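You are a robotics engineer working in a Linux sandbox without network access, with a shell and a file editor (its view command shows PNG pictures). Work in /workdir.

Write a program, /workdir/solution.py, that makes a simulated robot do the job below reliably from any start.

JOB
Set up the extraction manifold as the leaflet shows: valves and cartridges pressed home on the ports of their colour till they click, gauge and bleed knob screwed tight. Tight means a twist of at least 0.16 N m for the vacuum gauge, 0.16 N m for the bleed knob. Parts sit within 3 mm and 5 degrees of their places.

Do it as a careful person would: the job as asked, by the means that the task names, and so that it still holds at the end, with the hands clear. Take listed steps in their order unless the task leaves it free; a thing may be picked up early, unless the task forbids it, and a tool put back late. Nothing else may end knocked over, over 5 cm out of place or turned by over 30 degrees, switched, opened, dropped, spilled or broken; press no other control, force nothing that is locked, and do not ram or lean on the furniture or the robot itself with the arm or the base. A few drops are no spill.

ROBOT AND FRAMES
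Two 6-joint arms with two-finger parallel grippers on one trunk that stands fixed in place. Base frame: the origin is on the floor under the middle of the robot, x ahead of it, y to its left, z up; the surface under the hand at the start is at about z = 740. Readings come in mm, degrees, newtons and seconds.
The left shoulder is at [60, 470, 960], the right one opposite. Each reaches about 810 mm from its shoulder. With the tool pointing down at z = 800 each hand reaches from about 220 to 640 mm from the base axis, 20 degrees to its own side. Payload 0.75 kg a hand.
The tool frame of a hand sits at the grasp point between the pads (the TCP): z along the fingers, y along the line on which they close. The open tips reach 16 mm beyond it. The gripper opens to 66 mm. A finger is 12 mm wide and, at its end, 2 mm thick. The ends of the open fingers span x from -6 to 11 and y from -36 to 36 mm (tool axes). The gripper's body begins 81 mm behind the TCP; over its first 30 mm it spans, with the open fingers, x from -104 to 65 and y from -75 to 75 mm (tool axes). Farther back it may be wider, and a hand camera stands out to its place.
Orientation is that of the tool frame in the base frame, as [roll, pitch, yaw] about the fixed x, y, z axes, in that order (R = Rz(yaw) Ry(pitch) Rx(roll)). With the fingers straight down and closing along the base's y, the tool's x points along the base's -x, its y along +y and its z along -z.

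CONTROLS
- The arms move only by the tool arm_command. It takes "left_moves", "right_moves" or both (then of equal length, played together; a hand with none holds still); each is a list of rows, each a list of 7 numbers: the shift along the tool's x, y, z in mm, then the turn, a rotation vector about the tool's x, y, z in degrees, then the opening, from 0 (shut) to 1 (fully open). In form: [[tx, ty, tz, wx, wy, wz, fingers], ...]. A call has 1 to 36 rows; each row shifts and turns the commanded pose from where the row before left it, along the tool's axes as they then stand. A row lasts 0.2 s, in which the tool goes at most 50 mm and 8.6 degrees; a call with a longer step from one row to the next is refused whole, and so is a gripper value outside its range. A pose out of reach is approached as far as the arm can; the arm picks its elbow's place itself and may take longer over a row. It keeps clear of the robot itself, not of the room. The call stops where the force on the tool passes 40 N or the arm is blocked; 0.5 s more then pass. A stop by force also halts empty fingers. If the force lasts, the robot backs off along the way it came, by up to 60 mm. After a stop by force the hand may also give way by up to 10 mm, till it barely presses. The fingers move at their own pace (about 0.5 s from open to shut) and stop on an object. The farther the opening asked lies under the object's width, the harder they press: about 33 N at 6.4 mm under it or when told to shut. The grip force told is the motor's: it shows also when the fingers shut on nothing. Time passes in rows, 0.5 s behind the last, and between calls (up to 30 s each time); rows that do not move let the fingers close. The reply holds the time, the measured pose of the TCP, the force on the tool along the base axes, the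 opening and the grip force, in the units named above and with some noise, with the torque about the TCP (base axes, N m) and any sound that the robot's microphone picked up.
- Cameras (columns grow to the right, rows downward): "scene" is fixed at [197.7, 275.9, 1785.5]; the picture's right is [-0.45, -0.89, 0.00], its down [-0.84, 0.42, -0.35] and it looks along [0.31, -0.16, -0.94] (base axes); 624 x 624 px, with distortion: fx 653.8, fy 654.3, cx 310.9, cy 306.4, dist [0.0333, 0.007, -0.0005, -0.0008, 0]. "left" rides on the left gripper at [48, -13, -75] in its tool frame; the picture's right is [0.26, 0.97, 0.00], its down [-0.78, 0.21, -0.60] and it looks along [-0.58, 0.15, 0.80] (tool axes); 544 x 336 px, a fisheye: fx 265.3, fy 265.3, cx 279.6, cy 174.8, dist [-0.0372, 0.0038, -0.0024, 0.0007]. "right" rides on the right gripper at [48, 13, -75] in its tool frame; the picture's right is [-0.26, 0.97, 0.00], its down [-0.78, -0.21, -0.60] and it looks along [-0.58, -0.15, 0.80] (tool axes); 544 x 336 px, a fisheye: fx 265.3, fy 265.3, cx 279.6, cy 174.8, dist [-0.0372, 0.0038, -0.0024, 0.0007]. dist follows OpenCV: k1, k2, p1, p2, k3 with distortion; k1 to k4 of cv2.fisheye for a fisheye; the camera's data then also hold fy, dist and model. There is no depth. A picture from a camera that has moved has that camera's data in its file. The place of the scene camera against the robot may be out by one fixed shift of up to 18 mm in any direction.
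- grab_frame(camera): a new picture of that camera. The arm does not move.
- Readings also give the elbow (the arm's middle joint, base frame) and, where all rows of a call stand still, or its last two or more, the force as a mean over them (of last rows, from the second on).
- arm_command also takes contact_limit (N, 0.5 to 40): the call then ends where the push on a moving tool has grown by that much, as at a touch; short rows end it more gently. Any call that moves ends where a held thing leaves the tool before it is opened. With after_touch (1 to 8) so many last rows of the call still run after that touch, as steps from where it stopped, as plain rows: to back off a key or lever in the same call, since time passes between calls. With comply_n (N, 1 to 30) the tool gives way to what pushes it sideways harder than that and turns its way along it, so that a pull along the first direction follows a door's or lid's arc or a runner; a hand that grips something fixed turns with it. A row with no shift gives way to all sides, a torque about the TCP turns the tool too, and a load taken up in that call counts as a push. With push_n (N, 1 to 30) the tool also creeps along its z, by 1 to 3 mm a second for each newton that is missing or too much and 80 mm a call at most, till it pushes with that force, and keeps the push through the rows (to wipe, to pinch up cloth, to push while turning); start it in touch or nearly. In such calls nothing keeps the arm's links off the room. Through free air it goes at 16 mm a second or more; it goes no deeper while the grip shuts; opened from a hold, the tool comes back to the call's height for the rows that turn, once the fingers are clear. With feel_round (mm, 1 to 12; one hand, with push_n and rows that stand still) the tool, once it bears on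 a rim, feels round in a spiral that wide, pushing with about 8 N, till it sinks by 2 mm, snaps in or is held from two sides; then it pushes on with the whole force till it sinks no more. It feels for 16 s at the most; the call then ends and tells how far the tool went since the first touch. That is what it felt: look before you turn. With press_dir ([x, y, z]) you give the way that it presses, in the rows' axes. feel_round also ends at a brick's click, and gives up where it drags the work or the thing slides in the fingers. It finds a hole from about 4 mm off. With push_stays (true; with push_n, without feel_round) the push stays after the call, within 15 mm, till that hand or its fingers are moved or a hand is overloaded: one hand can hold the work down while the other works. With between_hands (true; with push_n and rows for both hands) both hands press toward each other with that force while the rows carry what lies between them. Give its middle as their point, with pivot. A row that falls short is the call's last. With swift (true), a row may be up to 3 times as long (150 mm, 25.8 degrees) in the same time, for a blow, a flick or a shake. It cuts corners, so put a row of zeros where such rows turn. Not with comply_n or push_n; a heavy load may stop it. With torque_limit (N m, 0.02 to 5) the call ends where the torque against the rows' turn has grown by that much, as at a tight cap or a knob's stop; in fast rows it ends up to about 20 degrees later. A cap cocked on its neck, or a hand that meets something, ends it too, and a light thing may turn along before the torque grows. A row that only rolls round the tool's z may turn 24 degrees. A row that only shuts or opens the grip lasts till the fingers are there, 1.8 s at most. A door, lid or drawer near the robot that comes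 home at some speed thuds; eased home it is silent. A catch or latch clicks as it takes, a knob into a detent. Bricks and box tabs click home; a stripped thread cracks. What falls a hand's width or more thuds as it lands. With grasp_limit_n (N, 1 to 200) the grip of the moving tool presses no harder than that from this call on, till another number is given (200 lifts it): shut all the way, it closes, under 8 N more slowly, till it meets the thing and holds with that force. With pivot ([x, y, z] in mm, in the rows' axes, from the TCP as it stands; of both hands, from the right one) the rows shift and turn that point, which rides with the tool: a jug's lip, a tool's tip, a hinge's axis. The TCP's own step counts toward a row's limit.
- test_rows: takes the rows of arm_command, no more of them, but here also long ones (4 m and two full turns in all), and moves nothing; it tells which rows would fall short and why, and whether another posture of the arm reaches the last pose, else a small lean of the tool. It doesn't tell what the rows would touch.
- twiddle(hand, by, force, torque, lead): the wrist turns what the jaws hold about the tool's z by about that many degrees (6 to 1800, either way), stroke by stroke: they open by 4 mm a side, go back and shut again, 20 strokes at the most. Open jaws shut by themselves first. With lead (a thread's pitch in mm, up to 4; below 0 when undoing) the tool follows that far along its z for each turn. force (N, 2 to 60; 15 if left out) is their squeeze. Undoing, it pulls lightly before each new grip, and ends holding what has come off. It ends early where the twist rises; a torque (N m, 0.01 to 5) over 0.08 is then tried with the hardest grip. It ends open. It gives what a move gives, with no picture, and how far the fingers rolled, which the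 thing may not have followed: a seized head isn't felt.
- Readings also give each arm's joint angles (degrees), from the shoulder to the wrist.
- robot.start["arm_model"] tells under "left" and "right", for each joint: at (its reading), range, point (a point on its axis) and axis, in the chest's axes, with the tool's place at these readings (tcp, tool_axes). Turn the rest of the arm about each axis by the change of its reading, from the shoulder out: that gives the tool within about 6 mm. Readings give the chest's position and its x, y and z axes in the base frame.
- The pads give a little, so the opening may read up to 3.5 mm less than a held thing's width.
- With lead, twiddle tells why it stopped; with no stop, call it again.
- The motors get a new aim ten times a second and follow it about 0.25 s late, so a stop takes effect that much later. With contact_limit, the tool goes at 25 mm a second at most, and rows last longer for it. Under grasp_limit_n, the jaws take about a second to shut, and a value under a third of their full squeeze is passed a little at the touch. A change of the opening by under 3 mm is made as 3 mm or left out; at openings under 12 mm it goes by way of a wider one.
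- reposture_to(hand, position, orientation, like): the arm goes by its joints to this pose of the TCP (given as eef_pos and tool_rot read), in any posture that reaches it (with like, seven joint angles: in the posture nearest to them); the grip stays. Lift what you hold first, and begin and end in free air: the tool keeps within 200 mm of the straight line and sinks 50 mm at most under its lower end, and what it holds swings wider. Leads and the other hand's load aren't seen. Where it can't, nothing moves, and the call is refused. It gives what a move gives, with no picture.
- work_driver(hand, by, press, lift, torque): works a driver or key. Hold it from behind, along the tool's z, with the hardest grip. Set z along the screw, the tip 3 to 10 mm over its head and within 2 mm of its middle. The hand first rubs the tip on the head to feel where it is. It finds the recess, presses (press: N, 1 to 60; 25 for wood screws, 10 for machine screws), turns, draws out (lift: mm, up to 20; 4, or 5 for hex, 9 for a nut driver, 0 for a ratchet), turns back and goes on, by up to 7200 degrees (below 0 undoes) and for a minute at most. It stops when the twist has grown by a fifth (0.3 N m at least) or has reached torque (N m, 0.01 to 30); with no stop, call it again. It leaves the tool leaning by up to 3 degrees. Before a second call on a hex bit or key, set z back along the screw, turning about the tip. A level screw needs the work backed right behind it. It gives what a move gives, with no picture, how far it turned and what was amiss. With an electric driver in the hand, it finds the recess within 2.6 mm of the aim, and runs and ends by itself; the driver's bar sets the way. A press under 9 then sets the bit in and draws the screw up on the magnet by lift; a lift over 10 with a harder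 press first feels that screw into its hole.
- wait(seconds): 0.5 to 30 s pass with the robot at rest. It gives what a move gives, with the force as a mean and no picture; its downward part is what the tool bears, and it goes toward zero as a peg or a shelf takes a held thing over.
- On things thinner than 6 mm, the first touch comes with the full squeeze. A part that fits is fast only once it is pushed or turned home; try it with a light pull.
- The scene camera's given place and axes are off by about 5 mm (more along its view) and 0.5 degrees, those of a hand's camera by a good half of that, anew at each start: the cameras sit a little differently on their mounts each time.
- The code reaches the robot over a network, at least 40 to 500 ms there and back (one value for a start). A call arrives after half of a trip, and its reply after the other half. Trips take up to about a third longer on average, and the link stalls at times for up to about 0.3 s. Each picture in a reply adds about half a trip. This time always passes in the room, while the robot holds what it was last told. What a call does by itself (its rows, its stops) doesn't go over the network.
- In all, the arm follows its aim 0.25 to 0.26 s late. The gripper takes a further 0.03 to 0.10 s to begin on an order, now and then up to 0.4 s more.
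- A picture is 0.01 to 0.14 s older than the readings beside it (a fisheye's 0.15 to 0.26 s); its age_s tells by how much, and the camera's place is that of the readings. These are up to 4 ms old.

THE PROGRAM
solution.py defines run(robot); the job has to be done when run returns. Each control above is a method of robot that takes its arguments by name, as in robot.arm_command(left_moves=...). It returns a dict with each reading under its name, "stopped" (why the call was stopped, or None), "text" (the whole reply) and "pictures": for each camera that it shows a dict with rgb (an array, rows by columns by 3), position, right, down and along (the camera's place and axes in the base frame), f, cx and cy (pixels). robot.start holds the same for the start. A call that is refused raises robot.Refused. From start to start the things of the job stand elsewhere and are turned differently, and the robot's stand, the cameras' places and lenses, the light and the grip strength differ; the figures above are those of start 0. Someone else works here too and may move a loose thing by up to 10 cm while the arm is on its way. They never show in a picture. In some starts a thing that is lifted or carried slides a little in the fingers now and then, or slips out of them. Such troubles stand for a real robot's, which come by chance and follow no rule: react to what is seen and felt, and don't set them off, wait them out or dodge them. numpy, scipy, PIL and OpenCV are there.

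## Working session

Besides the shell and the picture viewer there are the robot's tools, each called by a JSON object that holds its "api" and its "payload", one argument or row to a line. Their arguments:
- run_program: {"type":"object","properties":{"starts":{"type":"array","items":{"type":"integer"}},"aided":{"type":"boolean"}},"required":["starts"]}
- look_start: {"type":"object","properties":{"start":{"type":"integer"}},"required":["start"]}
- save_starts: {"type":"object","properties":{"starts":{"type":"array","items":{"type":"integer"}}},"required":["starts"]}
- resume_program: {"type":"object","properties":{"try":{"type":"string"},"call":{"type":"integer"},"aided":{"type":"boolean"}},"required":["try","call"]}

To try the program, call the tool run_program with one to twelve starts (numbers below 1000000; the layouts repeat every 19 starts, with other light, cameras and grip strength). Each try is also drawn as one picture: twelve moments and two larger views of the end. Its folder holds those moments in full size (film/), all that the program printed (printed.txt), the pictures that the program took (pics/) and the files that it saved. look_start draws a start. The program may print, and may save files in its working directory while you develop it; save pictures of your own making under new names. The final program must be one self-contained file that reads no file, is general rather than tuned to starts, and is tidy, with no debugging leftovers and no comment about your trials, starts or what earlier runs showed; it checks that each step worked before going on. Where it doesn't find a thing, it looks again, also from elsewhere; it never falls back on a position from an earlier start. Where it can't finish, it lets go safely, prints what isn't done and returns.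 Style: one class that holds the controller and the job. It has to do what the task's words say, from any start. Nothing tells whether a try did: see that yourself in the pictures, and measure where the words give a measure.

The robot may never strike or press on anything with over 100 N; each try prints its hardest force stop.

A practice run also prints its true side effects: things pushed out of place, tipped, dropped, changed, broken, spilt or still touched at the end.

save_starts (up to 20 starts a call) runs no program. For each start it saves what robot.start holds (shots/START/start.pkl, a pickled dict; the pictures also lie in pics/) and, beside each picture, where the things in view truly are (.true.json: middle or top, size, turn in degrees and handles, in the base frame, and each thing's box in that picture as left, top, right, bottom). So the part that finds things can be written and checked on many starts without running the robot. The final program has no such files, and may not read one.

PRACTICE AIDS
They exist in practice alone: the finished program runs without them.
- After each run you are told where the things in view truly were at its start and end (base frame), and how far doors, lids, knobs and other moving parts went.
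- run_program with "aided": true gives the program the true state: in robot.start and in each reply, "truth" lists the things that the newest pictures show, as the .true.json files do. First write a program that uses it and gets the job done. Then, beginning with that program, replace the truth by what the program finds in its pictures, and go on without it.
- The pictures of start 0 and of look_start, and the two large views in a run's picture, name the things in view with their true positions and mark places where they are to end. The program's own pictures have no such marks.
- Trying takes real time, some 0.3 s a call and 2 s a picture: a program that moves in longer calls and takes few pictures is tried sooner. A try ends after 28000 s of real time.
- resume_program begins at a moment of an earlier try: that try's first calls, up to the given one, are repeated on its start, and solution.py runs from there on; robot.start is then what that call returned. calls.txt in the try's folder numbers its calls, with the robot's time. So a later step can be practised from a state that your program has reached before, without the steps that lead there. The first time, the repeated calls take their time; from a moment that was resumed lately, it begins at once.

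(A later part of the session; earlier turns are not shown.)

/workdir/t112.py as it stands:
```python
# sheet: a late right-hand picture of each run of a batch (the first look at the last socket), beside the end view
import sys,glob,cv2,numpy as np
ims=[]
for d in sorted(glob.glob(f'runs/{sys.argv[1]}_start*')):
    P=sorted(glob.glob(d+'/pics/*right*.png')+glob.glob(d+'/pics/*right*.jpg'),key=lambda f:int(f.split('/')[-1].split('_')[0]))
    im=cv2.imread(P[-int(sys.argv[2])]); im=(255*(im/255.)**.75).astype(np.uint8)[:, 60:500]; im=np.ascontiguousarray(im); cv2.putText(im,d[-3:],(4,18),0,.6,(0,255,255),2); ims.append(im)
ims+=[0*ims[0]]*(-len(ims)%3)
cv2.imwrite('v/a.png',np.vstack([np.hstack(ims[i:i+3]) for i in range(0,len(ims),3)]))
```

{"api": "run_program", "payload": {
  "starts": [302,316],
  "aided": true
}}

```text
start 302: the program ran to its end; ended at 2286 s after 900 calls; force stops 0; side effects: none; picture: runs/052_start302/film.png
truly, at the start (base frame, mm): vial rack middle [453.0, 356.0, 781.0], turned -113.0 degrees; amber vial middle [602.0, 379.0, 782.0], turned -97.0 degrees; amber vial middle [597.0, 334.0, 782.0], turned -97.0 degrees; amber vial middle [592.0, 288.0, 782.0], turned -97.0 degrees; amber vial middle [586.0, 242.0, 782.0], turned -97.0 degrees; manifold lid middle [743.0, 361.0, 760.0], turned -78.0 degrees; flow valve middle [370.0, -237.0, 764.0], turned -103.0 degrees; flow valve middle [391.0, -147.0, 764.0], turned -103.0 degrees; flow valve middle [360.0, -282.0, 764.0], turned -103.0 degrees; flow valve middle [380.0, -192.0, 764.0], turned -103.0 degrees; extraction cartridge middle [429.0, -204.0, 786.0], turned -103.0 degrees; extraction cartridge middle [408.0, -293.0, 786.0], turned -103.0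 degrees; extraction cartridge middle [439.0, -159.0, 786.0], turned -103.0 degrees; extraction cartridge middle [419.0, -248.0, 786.0], turned -103.0 degrees; vacuum gauge middle [574.0, -220.0, 757.0], turned -67.0 degrees; bleed knob middle [719.0, -284.0, 750.0], turned -118.0 degrees
truly, at the end (base frame, mm): vial rack middle [537.0, 71.0, 792.0], turned -90.0 degrees; amber vial middle [538.0, 105.0, 792.0], turned -112.0 degrees; amber vial middle [538.0, 145.0, 792.0], turned -157.0 degrees; manifold lid middle [536.0, 71.0, 858.0], turned -90.0 degrees; flow valve middle [536.0, 146.0, 862.0], turned -67.0 degrees; flow valve middle [536.0, 106.0, 863.0], turned -41.0 degrees; flow valve middle [536.0, 36.0, 863.0], turned -48.0 degrees; flow valve middle [535.0, -4.0, 863.0], turned -67.0 degrees; extraction cartridge middle [536.0, 146.0, 907.0], turned -57.0 degrees; extraction cartridge middle [536.0, 106.0, 907.0], turned -117.0 degrees; extraction cartridge middle [536.0, 36.0, 907.0], turned -67.0 degrees; extraction cartridge middle [534.0, -5.0, 907.0], turned -118.0 degrees; bleed knob middle [501.0, -73.0, 800.0], turned -123.0 degrees
Done: finding the parts.
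Done: rack into the tank.
Done: vial 1 into the rack.
Done: vial 2 into the rack.
Done: vial 3 into the rack.
Done: vial 4 into the rack.
Done: knob screwed tight.
Done: gauge screwed tight.
Done: lid onto the tank.
Done: yellow valve pressed home.
Done: red valve pressed home.
Done: green valve pressed home.
Done: blue valve pressed home.
Done: yellow cartridge pressed home.
Done: red cartridge pressed home.
Done: green cartridge pressed home.
Done: blue cartridge pressed home.
The manifold is set up.

start 316: the program ran to its end; ended at 2211 s after 884 calls; force stops 0; side effects: none; picture: runs/052_start316/film.png
truly, at the start (base frame, mm): vial rack middle [391.0, 277.0, 781.0], turned -92.0 degrees; amber vial middle [502.0, 415.0, 782.0], turned -80.0 degrees; amber vial middle [510.0, 370.0, 782.0], turned -80.0 degrees; amber vial middle [518.0, 324.0, 782.0], turned -80.0 degrees; amber vial middle [527.0, 279.0, 782.0], turned -80.0 degrees; manifold lid middle [704.0, 368.0, 760.0], turned -79.0 degrees; flow valve middle [360.0, -230.0, 764.0], turned -93.0 degrees; flow valve middle [365.0, -138.0, 764.0], turned -93.0 degrees; flow valve middle [357.0, -276.0, 764.0], turned -93.0 degrees; flow valve middle [362.0, -184.0, 764.0], turned -93.0 degrees; extraction cartridge middle [412.0, -186.0, 786.0], turned -93.0 degrees; extraction cartridge middle [407.0, -278.0, 786.0], turned -93.0 degrees; extraction cartridge middle [415.0, -141.0, 786.0], turned -93.0 degrees; extraction cartridge middle [409.0, -232.0, 786.0], turned -93.0 degrees; vacuum gauge middle [584.0, -165.0, 757.0], turned -100.0 degrees; bleed knob middle [685.0, -216.0, 750.0], turned -121.0 degrees
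truly, at the end (base frame, mm): vial rack middle [537.0, 67.0, 792.0], turned -89.0 degrees; manifold lid middle [535.0, 69.0, 858.0], turned -90.0 degrees; flow valve middle [534.0, 144.0, 862.0], turned -23.0 degrees; flow valve middle [535.0, 104.0, 862.0], turned -70.0 degrees; flow valve middle [535.0, 34.0, 862.0], turned -119.0 degrees; flow valve middle [536.0, -6.0, 862.0], turned -57.0 degrees; extraction cartridge middle [535.0, 144.0, 907.0], turned -53.0 degrees; extraction cartridge middle [535.0, 104.0, 907.0], turned -24.0 degrees; extraction cartridge middle [535.0, 34.0, 907.0], turned -62.0 degrees; extraction cartridge middle [535.0, -6.0, 906.0], turned -53.0 degrees; vacuum gauge middle [569.0, -74.0, 807.0], turned -100.0 degrees; bleed knob middle [503.0, -75.0, 800.0], turned -116.0 degrees
Done: finding the parts.
Done: rack into the tank.
Done: vial 1 into the rack.
Done: vial 2 into the rack.
Done: vial 3 into the rack.
Done: vial 4 into the rack.
Done: knob screwed tight.
Done: gauge screwed tight.
Done: lid onto the tank.
Done: yellow valve pressed home.
Done: red valve pressed home.
Done: green valve pressed home.
Done: blue valve pressed home.
Done: yellow cartridge pressed home.
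Done: red cartridge pressed home.
Done: green cartridge pressed home.
Done: blue cartridge pressed home.
The manifold is set up.
```

```bash
cd /workdir && cp final_1.py solution.py && cmp solution.py runs/051_start317/solution.py && echo "identical to the tested file" && python3 lint.py | head -1
```

```text
identical to the tested file
unused []
```

{"api": "run_program", "payload": {
  "starts": [400,401,402,403,404,405,406,407,408,409]
}}

```text
start 400: the program ran to its end; ended at 1974 s after 915 calls; force stops 0; side effects: none; picture: runs/053_start400/film.png
truly, at the start (base frame, mm): vial rack middle [465.0, 325.0, 781.0], turned -85.0 degrees; amber vial middle [579.0, 420.0, 782.0], turned -78.0 degrees; amber vial middle [589.0, 375.0, 782.0], turned -78.0 degrees; amber vial middle [599.0, 330.0, 782.0], turned -78.0 degrees; amber vial middle [608.0, 285.0, 782.0], turned -78.0 degrees; manifold lid middle [705.0, 329.0, 760.0], turned -88.0 degrees; flow valve middle [428.0, -243.0, 764.0], turned -103.0 degrees; flow valve middle [449.0, -153.0, 764.0], turned -103.0 degrees; flow valve middle [418.0, -287.0, 764.0], turned -103.0 degrees; flow valve middle [438.0, -198.0, 764.0], turned -103.0 degrees; extraction cartridge middle [487.0, -209.0, 786.0], turned -103.0 degrees; extraction cartridge middle [466.0, -299.0, 786.0], turned -103.0 degrees; extraction cartridge middle [497.0, -164.0, 786.0], turned -103.0 degrees; extraction cartridge middle [477.0, -254.0, 786.0], turned -103.0 degrees; vacuum gauge middle [642.0, -139.0, 757.0], turned -61.0 degrees; bleed knob middle [658.0, -334.0, 750.0], turned -119.0 degrees
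truly, at the end (base frame, mm): vial rack middle [535.0, 70.0, 792.0], turned -90.0 degrees; amber vial middle [535.0, -6.0, 792.0], turned 177.0 degrees; amber vial middle [536.0, 35.0, 792.0], turned -153.0 degrees; manifold lid middle [534.0, 69.0, 858.0], turned -90.0 degrees; flow valve middle [534.0, 144.0, 862.0], turned -95.0 degrees; flow valve middle [534.0, 104.0, 863.0], turned -34.0 degrees; flow valve middle [534.0, 34.0, 862.0], turned -107.0 degrees; flow valve middle [533.0, -6.0, 862.0], turned -61.0 degrees; extraction cartridge middle [534.0, 144.0, 907.0], turned -53.0 degrees; extraction cartridge middle [534.0, 104.0, 907.0], turned -58.0 degrees; extraction cartridge middle [534.0, 34.0, 906.0], turned -68.0 degrees; extraction cartridge middle [533.0, -6.0, 907.0], turned -58.0 degrees; vacuum gauge middle [566.0, -74.0, 807.0], turned -50.0 degrees; bleed knob middle [500.0, -74.0, 800.0], turned -89.0 degrees
Done: finding the parts.
Done: rack into the tank.
Done: vial 1 into the rack.
Done: vial 2 into the rack.
Done: vial 3 into the rack.
Done: vial 4 into the rack.
Done: knob screwed tight.
Done: gauge screwed tight.
Done: lid onto the tank.
Done: yellow valve pressed home.
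Done: red valve pressed home.
Done: green valve pressed home.
Done: blue valve pressed home.
Done: yellow cartridge pressed home.
Done: red cartridge pressed home.
Done: green cartridge pressed home.
Done: blue cartridge pressed home.
The manifold is set up.

start 401: the program ran to its end; ended at 2037 s after 918 calls; force stops 0; side effects: none; picture: runs/053_start401/film.png
truly, at the start (base frame, mm): vial rack middle [387.0, 349.0, 781.0], turned -70.0 degrees; amber vial middle [500.0, 450.0, 782.0], turned -73.0 degrees; amber vial middle [513.0, 406.0, 782.0], turned -73.0 degrees; amber vial middle [527.0, 362.0, 782.0], turned -73.0 degrees; amber vial middle [540.0, 318.0, 782.0], turned -73.0 degrees; manifold lid middle [757.0, 340.0, 760.0], turned -67.0 degrees; flow valve middle [413.0, -241.0, 764.0], turned -75.0 degrees; flow valve middle [390.0, -152.0, 764.0], turned -75.0 degrees; flow valve middle [425.0, -286.0, 764.0], turned -75.0 degrees; flow valve middle [402.0, -197.0, 764.0], turned -75.0 degrees; extraction cartridge middle [450.0, -184.0, 786.0], turned -75.0 degrees; extraction cartridge middle [473.0, -273.0, 786.0], turned -75.0 degrees; extraction cartridge middle [438.0, -140.0, 786.0], turned -75.0 degrees; extraction cartridge middle [462.0, -229.0, 786.0], turned -75.0 degrees; vacuum gauge middle [575.0, -217.0, 757.0], turned -96.0 degrees; bleed knob middle [655.0, -328.0, 750.0], turned -54.0 degrees
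truly, at the end (base frame, mm): vial rack middle [537.0, 68.0, 792.0], turned -90.0 degrees; manifold lid middle [536.0, 69.0, 858.0], turned -90.0 degrees; flow valve middle [535.0, 144.0, 862.0], turned -45.0 degrees; flow valve middle [535.0, 104.0, 863.0], turned -21.0 degrees; flow valve middle [536.0, 34.0, 863.0], turned -89.0 degrees; flow valve middle [536.0, -6.0, 862.0], turned -39.0 degrees; extraction cartridge middle [535.0, 144.0, 907.0], turned -60.0 degrees; extraction cartridge middle [535.0, 104.0, 907.0], turned -92.0 degrees; extraction cartridge middle [536.0, 34.0, 907.0], turned -46.0 degrees; extraction cartridge middle [536.0, -5.0, 907.0], turned -91.0 degrees; vacuum gauge middle [569.0, -74.0, 807.0], turned -106.0 degrees; bleed knob middle [503.0, -75.0, 800.0], turned -42.0 degrees
Done: finding the parts.
Done: rack into the tank.
Done: vial 1 into the rack.
Done: vial 2 into the rack.
Done: vial 3 into the rack.
Done: vial 4 into the rack.
Done: knob screwed tight.
Done: gauge screwed tight.
Done: lid onto the tank.
Done: yellow valve pressed home.
Done: red valve pressed home.
Done: green valve pressed home.
Done: blue valve pressed home.
Done: yellow cartridge pressed home.
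Done: red cartridge pressed home.
Done: green cartridge pressed home.
Done: blue cartridge pressed home.
The manifold is set up.

start 402: the program ran to its end; ended at 2212 s after 903 calls; force stops 0; side effects: none; picture: runs/053_start402/film.png
truly, at the start (base frame, mm): vial rack middle [410.0, 281.0, 781.0], turned -86.0 degrees; amber vial middle [528.0, 375.0, 782.0], turned -83.0 degrees; amber vial middle [534.0, 330.0, 782.0], turned -83.0 degrees; amber vial middle [539.0, 284.0, 782.0], turned -83.0 degrees; amber vial middle [545.0, 238.0, 782.0], turned -83.0 degrees; manifold lid middle [766.0, 358.0, 760.0], turned -106.0 degrees; flow valve middle [434.0, -304.0, 765.0], turned -64.0 degrees; flow valve middle [394.0, -221.0, 764.0], turned -64.0 degrees; flow valve middle [454.0, -345.0, 765.0], turned -64.0 degrees; flow valve middle [414.0, -262.0, 764.0], turned -64.0 degrees; extraction cartridge middle [459.0, -241.0, 786.0], turned -64.0 degrees; extraction cartridge middle [499.0, -324.0, 787.0], turned -64.0 degrees; extraction cartridge middle [439.0, -199.0, 786.0], turned -64.0 degrees; extraction cartridge middle [479.0, -282.0, 786.0], turned -64.0 degrees; vacuum gauge middle [604.0, -184.0, 757.0], turned -118.0 degrees; bleed knob middle [586.0, -291.0, 750.0], turned -71.0 degrees
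truly, at the end (base frame, mm): vial rack middle [534.0, 68.0, 792.0], turned -92.0 degrees; manifold lid middle [534.0, 70.0, 858.0], turned -91.0 degrees; flow valve middle [535.0, 145.0, 863.0], turned 2.0 degrees; flow valve middle [535.0, 105.0, 863.0], turned -36.0 degrees; flow valve middle [534.0, 35.0, 862.0], turned -56.0 degrees; flow valve middle [533.0, -5.0, 863.0], turned -18.0 degrees; extraction cartridge middle [535.0, 145.0, 907.0], turned 71.0 degrees; extraction cartridge middle [535.0, 105.0, 907.0], turned -65.0 degrees; extraction cartridge middle [534.0, 35.0, 907.0], turned -30.0 degrees; extraction cartridge middle [532.0, -5.0, 907.0], turned -14.0 degrees; vacuum gauge middle [563.0, -75.0, 807.0], turned -103.0 degrees; bleed knob middle [497.0, -73.0, 800.0], turned -35.0 degrees
Done: finding the parts.
Done: rack into the tank.
Done: vial 1 into the rack.
Done: vial 2 into the rack.
Done: vial 3 into the rack.
Done: vial 4 into the rack.
Done: knob screwed tight.
Done: gauge screwed tight.
Done: lid onto the tank.
Done: yellow valve pressed home.
Done: red valve pressed home.
Done: green valve pressed home.
Done: blue valve pressed home.
Done: yellow cartridge pressed home.
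Done: red cartridge pressed home.
Done: green cartridge pressed home.
Done: blue cartridge pressed home.
The manifold is set up.

start 403: the program ran to its end; ended at 1964 s after 901 calls; force stops 0; side effects: none; picture: runs/053_start403/film.png
truly, at the start (base frame, mm): vial rack middle [415.0, 297.0, 781.0], turned -126.0 degrees; amber vial middle [572.0, 456.0, 782.0], turned -90.0 degrees; amber vial middle [572.0, 410.0, 782.0], turned -90.0 degrees; amber vial middle [572.0, 364.0, 782.0], turned -90.0 degrees; amber vial middle [571.0, 318.0, 782.0], turned -90.0 degrees; manifold lid middle [708.0, 345.0, 760.0], turned -95.0 degrees; flow valve middle [448.0, -264.0, 764.0], turned -115.0 degrees; flow valve middle [487.0, -181.0, 764.0], turned -115.0 degrees; flow valve middle [428.0, -306.0, 764.0], turned -115.0 degrees; flow valve middle [467.0, -223.0, 764.0], turned -115.0 degrees; extraction cartridge middle [513.0, -244.0, 786.0], turned -115.0 degrees; extraction cartridge middle [474.0, -327.0, 787.0], turned -115.0 degrees; extraction cartridge middle [532.0, -202.0, 786.0], turned -115.0 degrees; extraction cartridge middle [493.0, -286.0, 787.0], turned -115.0 degrees; vacuum gauge middle [664.0, -216.0, 757.0], turned -114.0 degrees; bleed knob middle [626.0, -304.0, 750.0], turned -65.0 degrees
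truly, at the end (base frame, mm): vial rack middle [537.0, 68.0, 792.0], turned -90.0 degrees; manifold lid middle [536.0, 69.0, 858.0], turned -90.0 degrees; flow valve middle [536.0, 144.0, 862.0], turned -64.0 degrees; flow valve middle [536.0, 104.0, 863.0], turned -39.0 degrees; flow valve middle [536.0, 34.0, 862.0], turned -65.0 degrees; flow valve middle [536.0, -6.0, 862.0], turned -73.0 degrees; extraction cartridge middle [536.0, 144.0, 907.0], turned -24.0 degrees; extraction cartridge middle [536.0, 104.0, 907.0], turned -31.0 degrees; extraction cartridge middle [536.0, 34.0, 907.0], turned -75.0 degrees; extraction cartridge middle [536.0, -6.0, 906.0], turned -120.0 degrees; vacuum gauge middle [567.0, -74.0, 807.0], turned -95.0 degrees; bleed knob middle [501.0, -74.0, 800.0], turned -36.0 degrees
Done: finding the parts.
Trouble: the rack is not where it was.
Done: rack into the tank.
Done: vial 1 into the rack.
Done: vial 2 into the rack.
Done: vial 3 into the rack.
Done: vial 4 into the rack.
Done: knob screwed tight.
Done: gauge screwed tight.
Done: lid onto the tank.
Done: yellow valve pressed home.
Done: red valve pressed home.
Done: green valve pressed home.
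Done: blue valve pressed home.
Done: yellow cartridge pressed home.
Done: red cartridge pressed home.
Done: green cartridge pressed home.
Done: blue cartridge pressed home.
The manifold is set up.

start 404: the program ran to its end; ended at 1960 s after 935 calls; force stops 1, the hardest at 40 N; side effects: none; picture: runs/053_start404/film.png
truly, at the start (base frame, mm): vial rack middle [376.0, 242.0, 781.0], turned -112.0 degrees; amber vial middle [520.0, 405.0, 782.0], turned -58.0 degrees; amber vial middle [545.0, 366.0, 782.0], turned -58.0 degrees; amber vial middle [570.0, 327.0, 782.0], turned -58.0 degrees; amber vial middle [594.0, 288.0, 782.0], turned -58.0 degrees; manifold lid middle [756.0, 358.0, 760.0], turned -109.0 degrees; flow valve middle [393.0, -266.0, 764.0], turned -76.0 degrees; flow valve middle [370.0, -176.0, 764.0], turned -76.0 degrees; flow valve middle [404.0, -310.0, 764.0], turned -76.0 degrees; flow valve middle [381.0, -221.0, 764.0], turned -76.0 degrees; extraction cartridge middle [430.0, -209.0, 786.0], turned -76.0 degrees; extraction cartridge middle [452.0, -298.0, 786.0], turned -76.0 degrees; extraction cartridge middle [419.0, -164.0, 786.0], turned -76.0 degrees; extraction cartridge middle [441.0, -254.0, 786.0], turned -76.0 degrees; vacuum gauge middle [531.0, -184.0, 757.0], turned -109.0 degrees; bleed knob middle [583.0, -301.0, 750.0], turned -120.0 degrees
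truly, at the end (base frame, mm): vial rack middle [537.0, 68.0, 792.0], turned -90.0 degrees; amber vial middle [537.0, -7.0, 792.0], turned -120.0 degrees; manifold lid middle [536.0, 69.0, 858.0], turned -90.0 degrees; flow valve middle [536.0, 144.0, 863.0], turned -6.0 degrees; flow valve middle [536.0, 104.0, 862.0], turned -110.0 degrees; flow valve middle [536.0, 34.0, 863.0], turned -86.0 degrees; flow valve middle [536.0, -6.0, 863.0], turned -24.0 degrees; extraction cartridge middle [536.0, 145.0, 907.0], turned -41.0 degrees; extraction cartridge middle [536.0, 104.0, 907.0], turned -60.0 degrees; extraction cartridge middle [536.0, 34.0, 907.0], turned -42.0 degrees; extraction cartridge middle [535.0, -5.0, 907.0], turned -91.0 degrees; vacuum gauge middle [567.0, -74.0, 807.0], turned -129.0 degrees; bleed knob middle [501.0, -74.0, 800.0], turned -97.0 degrees; wiper motor middle [515.0, -585.0, 792.0], turned -90.0 degrees
Done: finding the parts.
Done: rack into the tank.
Done: vial 1 into the rack.
Done: vial 2 into the rack.
Done: vial 3 into the rack.
Done: vial 4 into the rack.
Done: knob screwed tight.
Done: gauge screwed tight.
Done: lid onto the tank.
Done: yellow valve pressed home.
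Done: red valve pressed home.
Done: green valve pressed home.
Done: blue valve pressed home.
Done: yellow cartridge pressed home.
Done: red cartridge pressed home.
Done: green cartridge pressed home.
Done: blue cartridge pressed home.
The manifold is set up.

start 405: the program ran to its end; ended at 2090 s after 897 calls; force stops 0; side effects: none; picture: runs/053_start405/film.png
truly, at the start (base frame, mm): vial rack middle [453.0, 358.0, 781.0], turned -55.0 degrees; amber vial middle [592.0, 389.0, 782.0], turned -89.0 degrees; amber vial middle [592.0, 343.0, 782.0], turned -89.0 degrees; amber vial middle [593.0, 297.0, 782.0], turned -89.0 degrees; amber vial middle [593.0, 251.0, 782.0], turned -89.0 degrees; manifold lid middle [706.0, 375.0, 760.0], turned -102.0 degrees; flow valve middle [499.0, -269.0, 764.0], turned -94.0 degrees; flow valve middle [507.0, -178.0, 764.0], turned -94.0 degrees; flow valve middle [496.0, -315.0, 764.0], turned -94.0 degrees; flow valve middle [503.0, -223.0, 764.0], turned -94.0 degrees; extraction cartridge middle [553.0, -227.0, 786.0], turned -94.0 degrees; extraction cartridge middle [546.0, -319.0, 786.0], turned -94.0 degrees; extraction cartridge middle [557.0, -181.0, 786.0], turned -94.0 degrees; extraction cartridge middle [549.0, -273.0, 786.0], turned -94.0 degrees; vacuum gauge middle [629.0, -179.0, 757.0], turned -66.0 degrees; bleed knob middle [642.0, -269.0, 750.0], turned -66.0 degrees
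truly, at the end (base frame, mm): vial rack middle [536.0, 70.0, 792.0], turned -90.0 degrees; amber vial middle [536.0, -4.0, 792.0], turned -105.0 degrees; manifold lid middle [534.0, 69.0, 858.0], turned -90.0 degrees; flow valve middle [534.0, 144.0, 862.0], turned -18.0 degrees; flow valve middle [534.0, 104.0, 862.0], turned -85.0 degrees; flow valve middle [534.0, 34.0, 862.0], turned -44.0 degrees; flow valve middle [534.0, -6.0, 862.0], turned -50.0 degrees; extraction cartridge middle [534.0, 144.0, 907.0], turned -27.0 degrees; extraction cartridge middle [534.0, 104.0, 907.0], turned -70.0 degrees; extraction cartridge middle [534.0, 34.0, 907.0], turned -54.0 degrees; extraction cartridge middle [534.0, -6.0, 906.0], turned -45.0 degrees; vacuum gauge middle [567.0, -74.0, 807.0], turned -106.0 degrees; bleed knob middle [501.0, -74.0, 800.0], turned -76.0 degrees
Done: finding the parts.
Done: rack into the tank.
Done: vial 1 into the rack.
Done: vial 2 into the rack.
Done: vial 3 into the rack.
Done: vial 4 into the rack.
Done: knob screwed tight.
Done: gauge screwed tight.
Done: lid onto the tank.
Done: yellow valve pressed home.
Done: red valve pressed home.
Done: green valve pressed home.
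Done: blue valve pressed home.
Done: yellow cartridge pressed home.
Done: red cartridge pressed home.
Done: green cartridge pressed home.
Done: blue cartridge pressed home.
The manifold is set up.

start 406: the program ran to its end; ended at 2132 s after 968 calls; force stops 0; side effects: none; picture: runs/053_start406/film.png
truly, at the start (base frame, mm): vial rack middle [470.0, 310.0, 781.0], turned -63.0 degrees; amber vial middle [595.0, 415.0, 782.0], turned -91.0 degrees; amber vial middle [594.0, 369.0, 782.0], turned -91.0 degrees; amber vial middle [593.0, 323.0, 782.0], turned -91.0 degrees; amber vial middle [592.0, 277.0, 782.0], turned -91.0 degrees; manifold lid middle [706.0, 376.0, 760.0], turned -79.0 degrees; flow valve middle [389.0, -248.0, 764.0], turned -113.0 degrees; flow valve middle [425.0, -163.0, 764.0], turned -113.0 degrees; flow valve middle [372.0, -290.0, 764.0], turned -113.0 degrees; flow valve middle [407.0, -206.0, 764.0], turned -113.0 degrees; extraction cartridge middle [453.0, -225.0, 786.0], turned -113.0 degrees; extraction cartridge middle [418.0, -310.0, 786.0], turned -113.0 degrees; extraction cartridge middle [471.0, -183.0, 786.0], turned -113.0 degrees; extraction cartridge middle [436.0, -267.0, 786.0], turned -113.0 degrees; vacuum gauge middle [546.0, -196.0, 757.0], turned -120.0 degrees; bleed knob middle [619.0, -340.0, 750.0], turned -119.0 degrees
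truly, at the end (base frame, mm): vial rack middle [536.0, 68.0, 792.0], turned -90.0 degrees; manifold lid middle [535.0, 69.0, 858.0], turned -91.0 degrees; flow valve middle [536.0, 144.0, 862.0], turned -62.0 degrees; flow valve middle [535.0, 104.0, 863.0], turned -35.0 degrees; flow valve middle [534.0, 34.0, 862.0], turned -137.0 degrees; flow valve middle [534.0, -6.0, 862.0], turned -72.0 degrees; extraction cartridge middle [535.0, 145.0, 907.0], turned -33.0 degrees; extraction cartridge middle [535.0, 104.0, 907.0], turned -35.0 degrees; extraction cartridge middle [534.0, 35.0, 907.0], turned -80.0 degrees; extraction cartridge middle [533.0, -6.0, 906.0], turned -68.0 degrees; vacuum gauge middle [565.0, -75.0, 807.0], turned -166.0 degrees; bleed knob middle [499.0, -74.0, 800.0], turned -105.0 degrees
Done: finding the parts.
Done: rack into the tank.
Done: vial 1 into the rack.
Done: vial 2 into the rack.
Done: vial 3 into the rack.
Done: vial 4 into the rack.
Done: knob screwed tight.
Done: gauge screwed tight.
Done: lid onto the tank.
Done: yellow valve pressed home.
Done: red valve pressed home.
Done: green valve pressed home.
Done: blue valve pressed home.
Done: yellow cartridge pressed home.
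Done: red cartridge pressed home.
Done: green cartridge pressed home.
Done: blue cartridge pressed home.
The manifold is set up.

start 407: the program ran to its end; ended at 2343 s after 910 calls; force stops 0; side effects: none; picture: runs/053_start407/film.png
truly, at the start (base frame, mm): vial rack middle [491.0, 376.0, 781.0], turned -76.0 degrees; amber vial middle [605.0, 410.0, 782.0], turned -94.0 degrees; amber vial middle [602.0, 365.0, 782.0], turned -94.0 degrees; amber vial middle [599.0, 319.0, 782.0], turned -94.0 degrees; amber vial middle [597.0, 273.0, 782.0], turned -94.0 degrees; manifold lid middle [755.0, 334.0, 760.0], turned -94.0 degrees; flow valve middle [441.0, -301.0, 765.0], turned -66.0 degrees; flow valve middle [403.0, -217.0, 764.0], turned -66.0 degrees; flow valve middle [460.0, -342.0, 765.0], turned -66.0 degrees; flow valve middle [422.0, -259.0, 764.0], turned -66.0 degrees; extraction cartridge middle [467.0, -238.0, 786.0], turned -66.0 degrees; extraction cartridge middle [505.0, -322.0, 787.0], turned -66.0 degrees; extraction cartridge middle [448.0, -196.0, 786.0], turned -66.0 degrees; extraction cartridge middle [486.0, -280.0, 786.0], turned -66.0 degrees; vacuum gauge middle [598.0, -237.0, 757.0], turned -98.0 degrees; bleed knob middle [582.0, -331.0, 750.0], turned -69.0 degrees
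truly, at the end (base frame, mm): vial rack middle [536.0, 68.0, 792.0], turned -90.0 degrees; amber vial middle [536.0, 143.0, 792.0], turned -159.0 degrees; manifold lid middle [535.0, 70.0, 858.0], turned -90.0 degrees; flow valve middle [535.0, 145.0, 862.0], turned 31.0 degrees; flow valve middle [535.0, 105.0, 862.0], turned -39.0 degrees; flow valve middle [535.0, 35.0, 863.0], turned -65.0 degrees; flow valve middle [535.0, -5.0, 862.0], turned -30.0 degrees; extraction cartridge middle [535.0, 145.0, 907.0], turned 69.0 degrees; extraction cartridge middle [535.0, 105.0, 907.0], turned -51.0 degrees; extraction cartridge middle [535.0, 35.0, 907.0], turned -33.0 degrees; extraction cartridge middle [535.0, -5.0, 907.0], turned -14.0 degrees; vacuum gauge middle [568.0, -74.0, 807.0], turned -99.0 degrees; bleed knob middle [502.0, -74.0, 800.0], turned -58.0 degrees
Done: finding the parts.
Done: rack into the tank.
Done: vial 1 into the rack.
Done: vial 2 into the rack.
Done: vial 3 into the rack.
Done: vial 4 into the rack.
Done: knob screwed tight.
Done: gauge screwed tight.
Done: lid onto the tank.
Done: yellow valve pressed home.
Done: red valve pressed home.
Done: green valve pressed home.
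Done: blue valve pressed home.
Trouble: the yellow cartridge does not come out of its port.
Done: yellow cartridge pressed home.
Done: red cartridge pressed home.
Done: green cartridge pressed home.
Done: blue cartridge pressed home.
The manifold is set up.

start 408: the program ran to its end; ended at 1951 s after 901 calls; force stops 0; side effects: none; picture: runs/053_start408/film.png
truly, at the start (base frame, mm): vial rack middle [459.0, 331.0, 781.0], turned -81.0 degrees; amber vial middle [622.0, 314.0, 782.0], turned -89.0 degrees; amber vial middle [622.0, 268.0, 782.0], turned -89.0 degrees; amber vial middle [623.0, 222.0, 782.0], turned -89.0 degrees; amber vial middle [624.0, 176.0, 782.0], turned -89.0 degrees; manifold lid middle [738.0, 356.0, 760.0], turned -81.0 degrees; flow valve middle [391.0, -257.0, 764.0], turned -76.0 degrees; flow valve middle [368.0, -168.0, 764.0], turned -76.0 degrees; flow valve middle [402.0, -302.0, 764.0], turned -76.0 degrees; flow valve middle [380.0, -213.0, 764.0], turned -76.0 degrees; extraction cartridge middle [428.0, -200.0, 786.0], turned -76.0 degrees; extraction cartridge middle [451.0, -289.0, 786.0], turned -76.0 degrees; extraction cartridge middle [417.0, -156.0, 786.0], turned -76.0 degrees; extraction cartridge middle [439.0, -245.0, 786.0], turned -76.0 degrees; vacuum gauge middle [645.0, -214.0, 757.0], turned -123.0 degrees; bleed knob middle [543.0, -252.0, 750.0], turned -110.0 degrees
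truly, at the end (base frame, mm): vial rack middle [536.0, 69.0, 792.0], turned -89.0 degrees; manifold lid middle [536.0, 70.0, 858.0], turned -89.0 degrees; flow valve middle [534.0, 145.0, 862.0], turned -71.0 degrees; flow valve middle [535.0, 105.0, 862.0], turned -20.0 degrees; flow valve middle [537.0, 35.0, 862.0], turned -85.0 degrees; flow valve middle [538.0, -5.0, 862.0], turned -100.0 degrees; extraction cartridge middle [535.0, 145.0, 907.0], turned -45.0 degrees; extraction cartridge middle [535.0, 105.0, 907.0], turned -94.0 degrees; extraction cartridge middle [537.0, 35.0, 907.0], turned -46.0 degrees; extraction cartridge middle [538.0, -4.0, 906.0], turned -90.0 degrees; vacuum gauge middle [571.0, -74.0, 807.0], turned -102.0 degrees; bleed knob middle [505.0, -75.0, 800.0], turned -120.0 degrees
Done: finding the parts.
Done: rack into the tank.
Done: vial 1 into the rack.
Done: vial 2 into the rack.
Done: vial 3 into the rack.
Done: vial 4 into the rack.
Done: knob screwed tight.
Done: gauge screwed tight.
Done: lid onto the tank.
Done: yellow valve pressed home.
Done: red valve pressed home.
Done: green valve pressed home.
Done: blue valve pressed home.
Done: yellow cartridge pressed home.
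Done: red cartridge pressed home.
Done: green cartridge pressed home.
Done: blue cartridge pressed home.
The manifold is set up.

start 409: the program ran to its end; ended at 2060 s after 958 calls; force stops 0; side effects: none; picture: runs/053_start409/film.png
truly, at the start (base frame, mm): vial rack middle [414.0, 263.0, 781.0], turned -89.0 degrees; amber vial middle [578.0, 453.0, 782.0], turned -77.0 degrees; amber vial middle [588.0, 409.0, 782.0], turned -77.0 degrees; amber vial middle [599.0, 364.0, 782.0], turned -77.0 degrees; amber vial middle [609.0, 319.0, 782.0], turned -77.0 degrees; manifold lid middle [721.0, 366.0, 760.0], turned -96.0 degrees; flow valve middle [408.0, -257.0, 764.0], turned -122.0 degrees; flow valve middle [457.0, -180.0, 764.0], turned -122.0 degrees; flow valve middle [383.0, -296.0, 764.0], turned -122.0 degrees; flow valve middle [432.0, -219.0, 764.0], turned -122.0 degrees; extraction cartridge middle [475.0, -245.0, 786.0], turned -122.0 degrees; extraction cartridge middle [425.0, -323.0, 787.0], turned -122.0 degrees; extraction cartridge middle [499.0, -207.0, 786.0], turned -122.0 degrees; extraction cartridge middle [450.0, -284.0, 787.0], turned -122.0 degrees; vacuum gauge middle [592.0, -191.0, 757.0], turned -115.0 degrees; bleed knob middle [729.0, -299.0, 750.0], turned -113.0 degrees
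truly, at the end (base frame, mm): vial rack middle [540.0, 71.0, 792.0], turned -90.0 degrees; manifold lid middle [538.0, 71.0, 858.0], turned -90.0 degrees; flow valve middle [538.0, 146.0, 862.0], turned -31.0 degrees; flow valve middle [538.0, 106.0, 862.0], turned -70.0 degrees; flow valve middle [538.0, 36.0, 862.0], turned -73.0 degrees; flow valve middle [538.0, -4.0, 862.0], turned -80.0 degrees; extraction cartridge middle [538.0, 146.0, 907.0], turned -52.0 degrees; extraction cartridge middle [538.0, 106.0, 907.0], turned -53.0 degrees; extraction cartridge middle [538.0, 36.0, 907.0], turned -81.0 degrees; extraction cartridge middle [538.0, -3.0, 906.0], turned -132.0 degrees; vacuum gauge middle [570.0, -72.0, 807.0], turned -160.0 degrees; bleed knob middle [504.0, -72.0, 800.0], turned -94.0 degrees; wiper motor middle [515.0, -585.0, 792.0], turned -90.0 degrees
Done: finding the parts.
Done: rack into the tank.
Done: vial 1 into the rack.
Done: vial 2 into the rack.
Done: vial 3 into the rack.
Done: vial 4 into the rack.
Trouble: the knob is not where it was.
Done: knob screwed tight.
Done: gauge screwed tight.
Done: lid onto the tank.
Done: yellow valve pressed home.
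Done: red valve pressed home.
Done: green valve pressed home.
Done: blue valve pressed home.
Done: yellow cartridge pressed home.
Done: red cartridge pressed home.
Done: green cartridge pressed home.
Done: blue cartridge pressed home.
The manifold is set up.
```

```bash
cd /workdir && python3 t112.py 053 1 && cp v/a.png v/b.png && python3 - <<'E'
import glob,cv2,numpy as np
d='runs/053_start407'
P=sorted(glob.glob(d+'/pics/*_left.png'),key=lambda f:int(f.split('/')[-1].split('_')[0]))
N=[int(f.split('/')[-1].split('_')[0]) for f in P]
# the last two visits of the left hand are the yellow and the red cartridge
cuts=[i+1 for i in range(len(N)-1) if N[i+1]-N[i]>20]
seg=P[cuts[-2]:cuts[-1]]; print(len(seg),[n for n in N[cuts[-2]:cuts[-1]]])
ims=[]
for f in seg[4:20]:
    im=cv2.imread(f); im=np.ascontiguousarray((255*(im/255.)**.75).astype(np.uint8)[:280,100:460]); cv2.putText(im,f.split('/')[-1][:3],(4,18),0,.6,(0,255,255),2); ims.append(im)
ims+=[0*ims[0]]*(-len(ims)%4)
cv2.imwrite('v/a.png',np.vstack([np.hstack(ims[i:i+4]) for i in range(0,len(ims),4)]))
E
cmp solution.py final_1.py && cmp solution.py runs/053_start409/solution.py && echo same
```

```text
14 [746, 748, 750, 752, 754, 756, 758, 761, 763, 766, 768, 770, 778, 785]
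same
```

View /workdir/v/b.png

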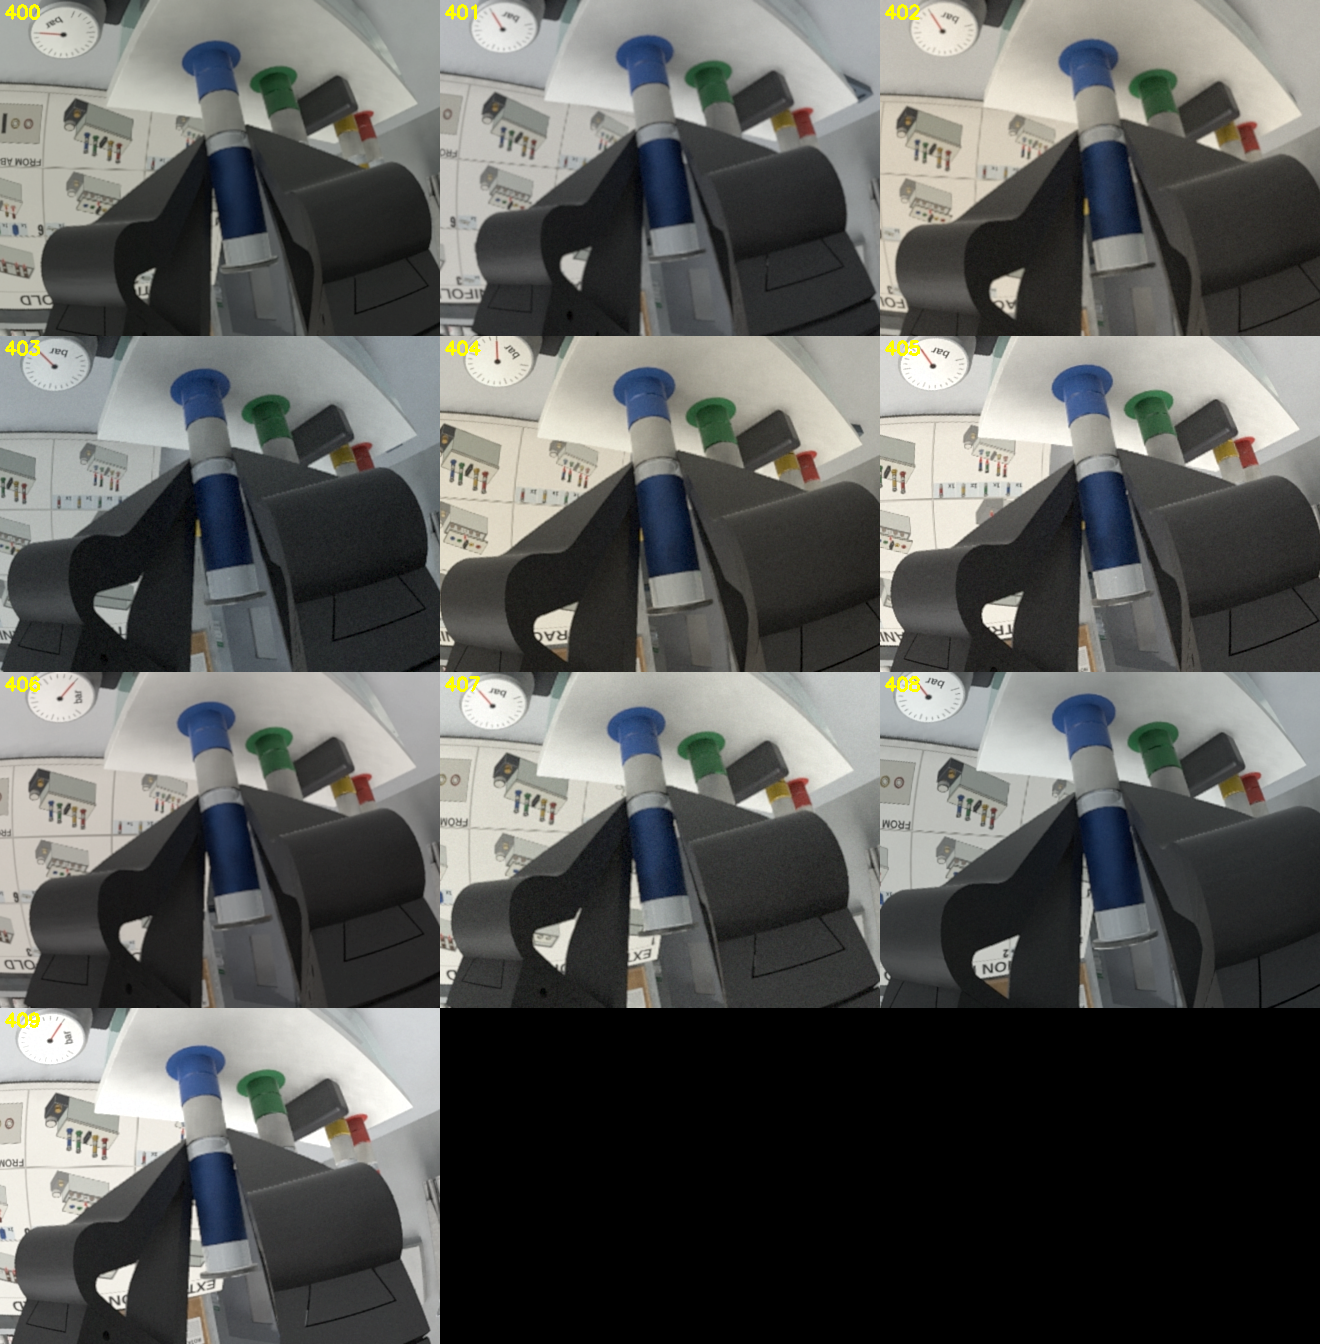

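View /workdir/v/a.png

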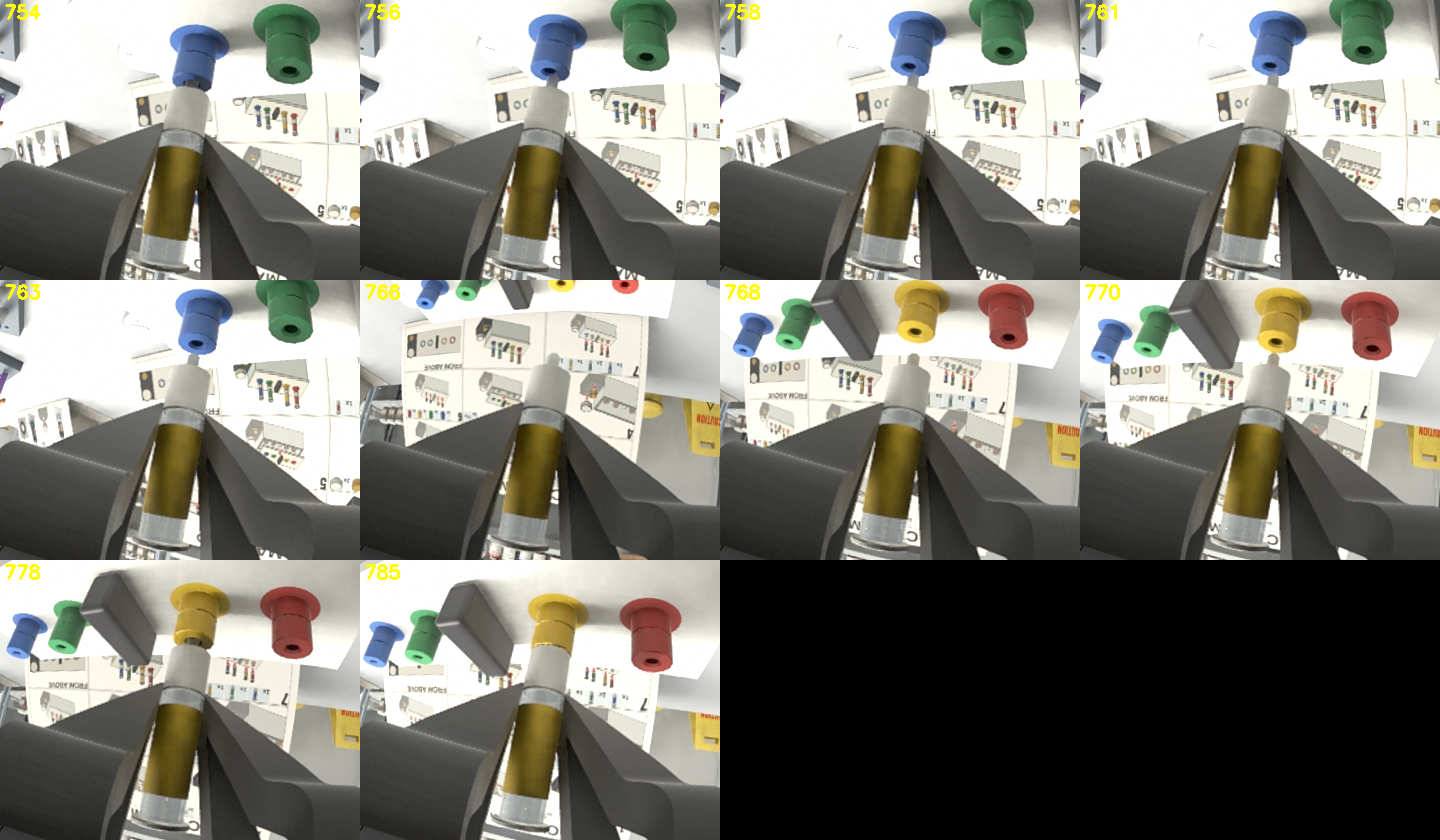

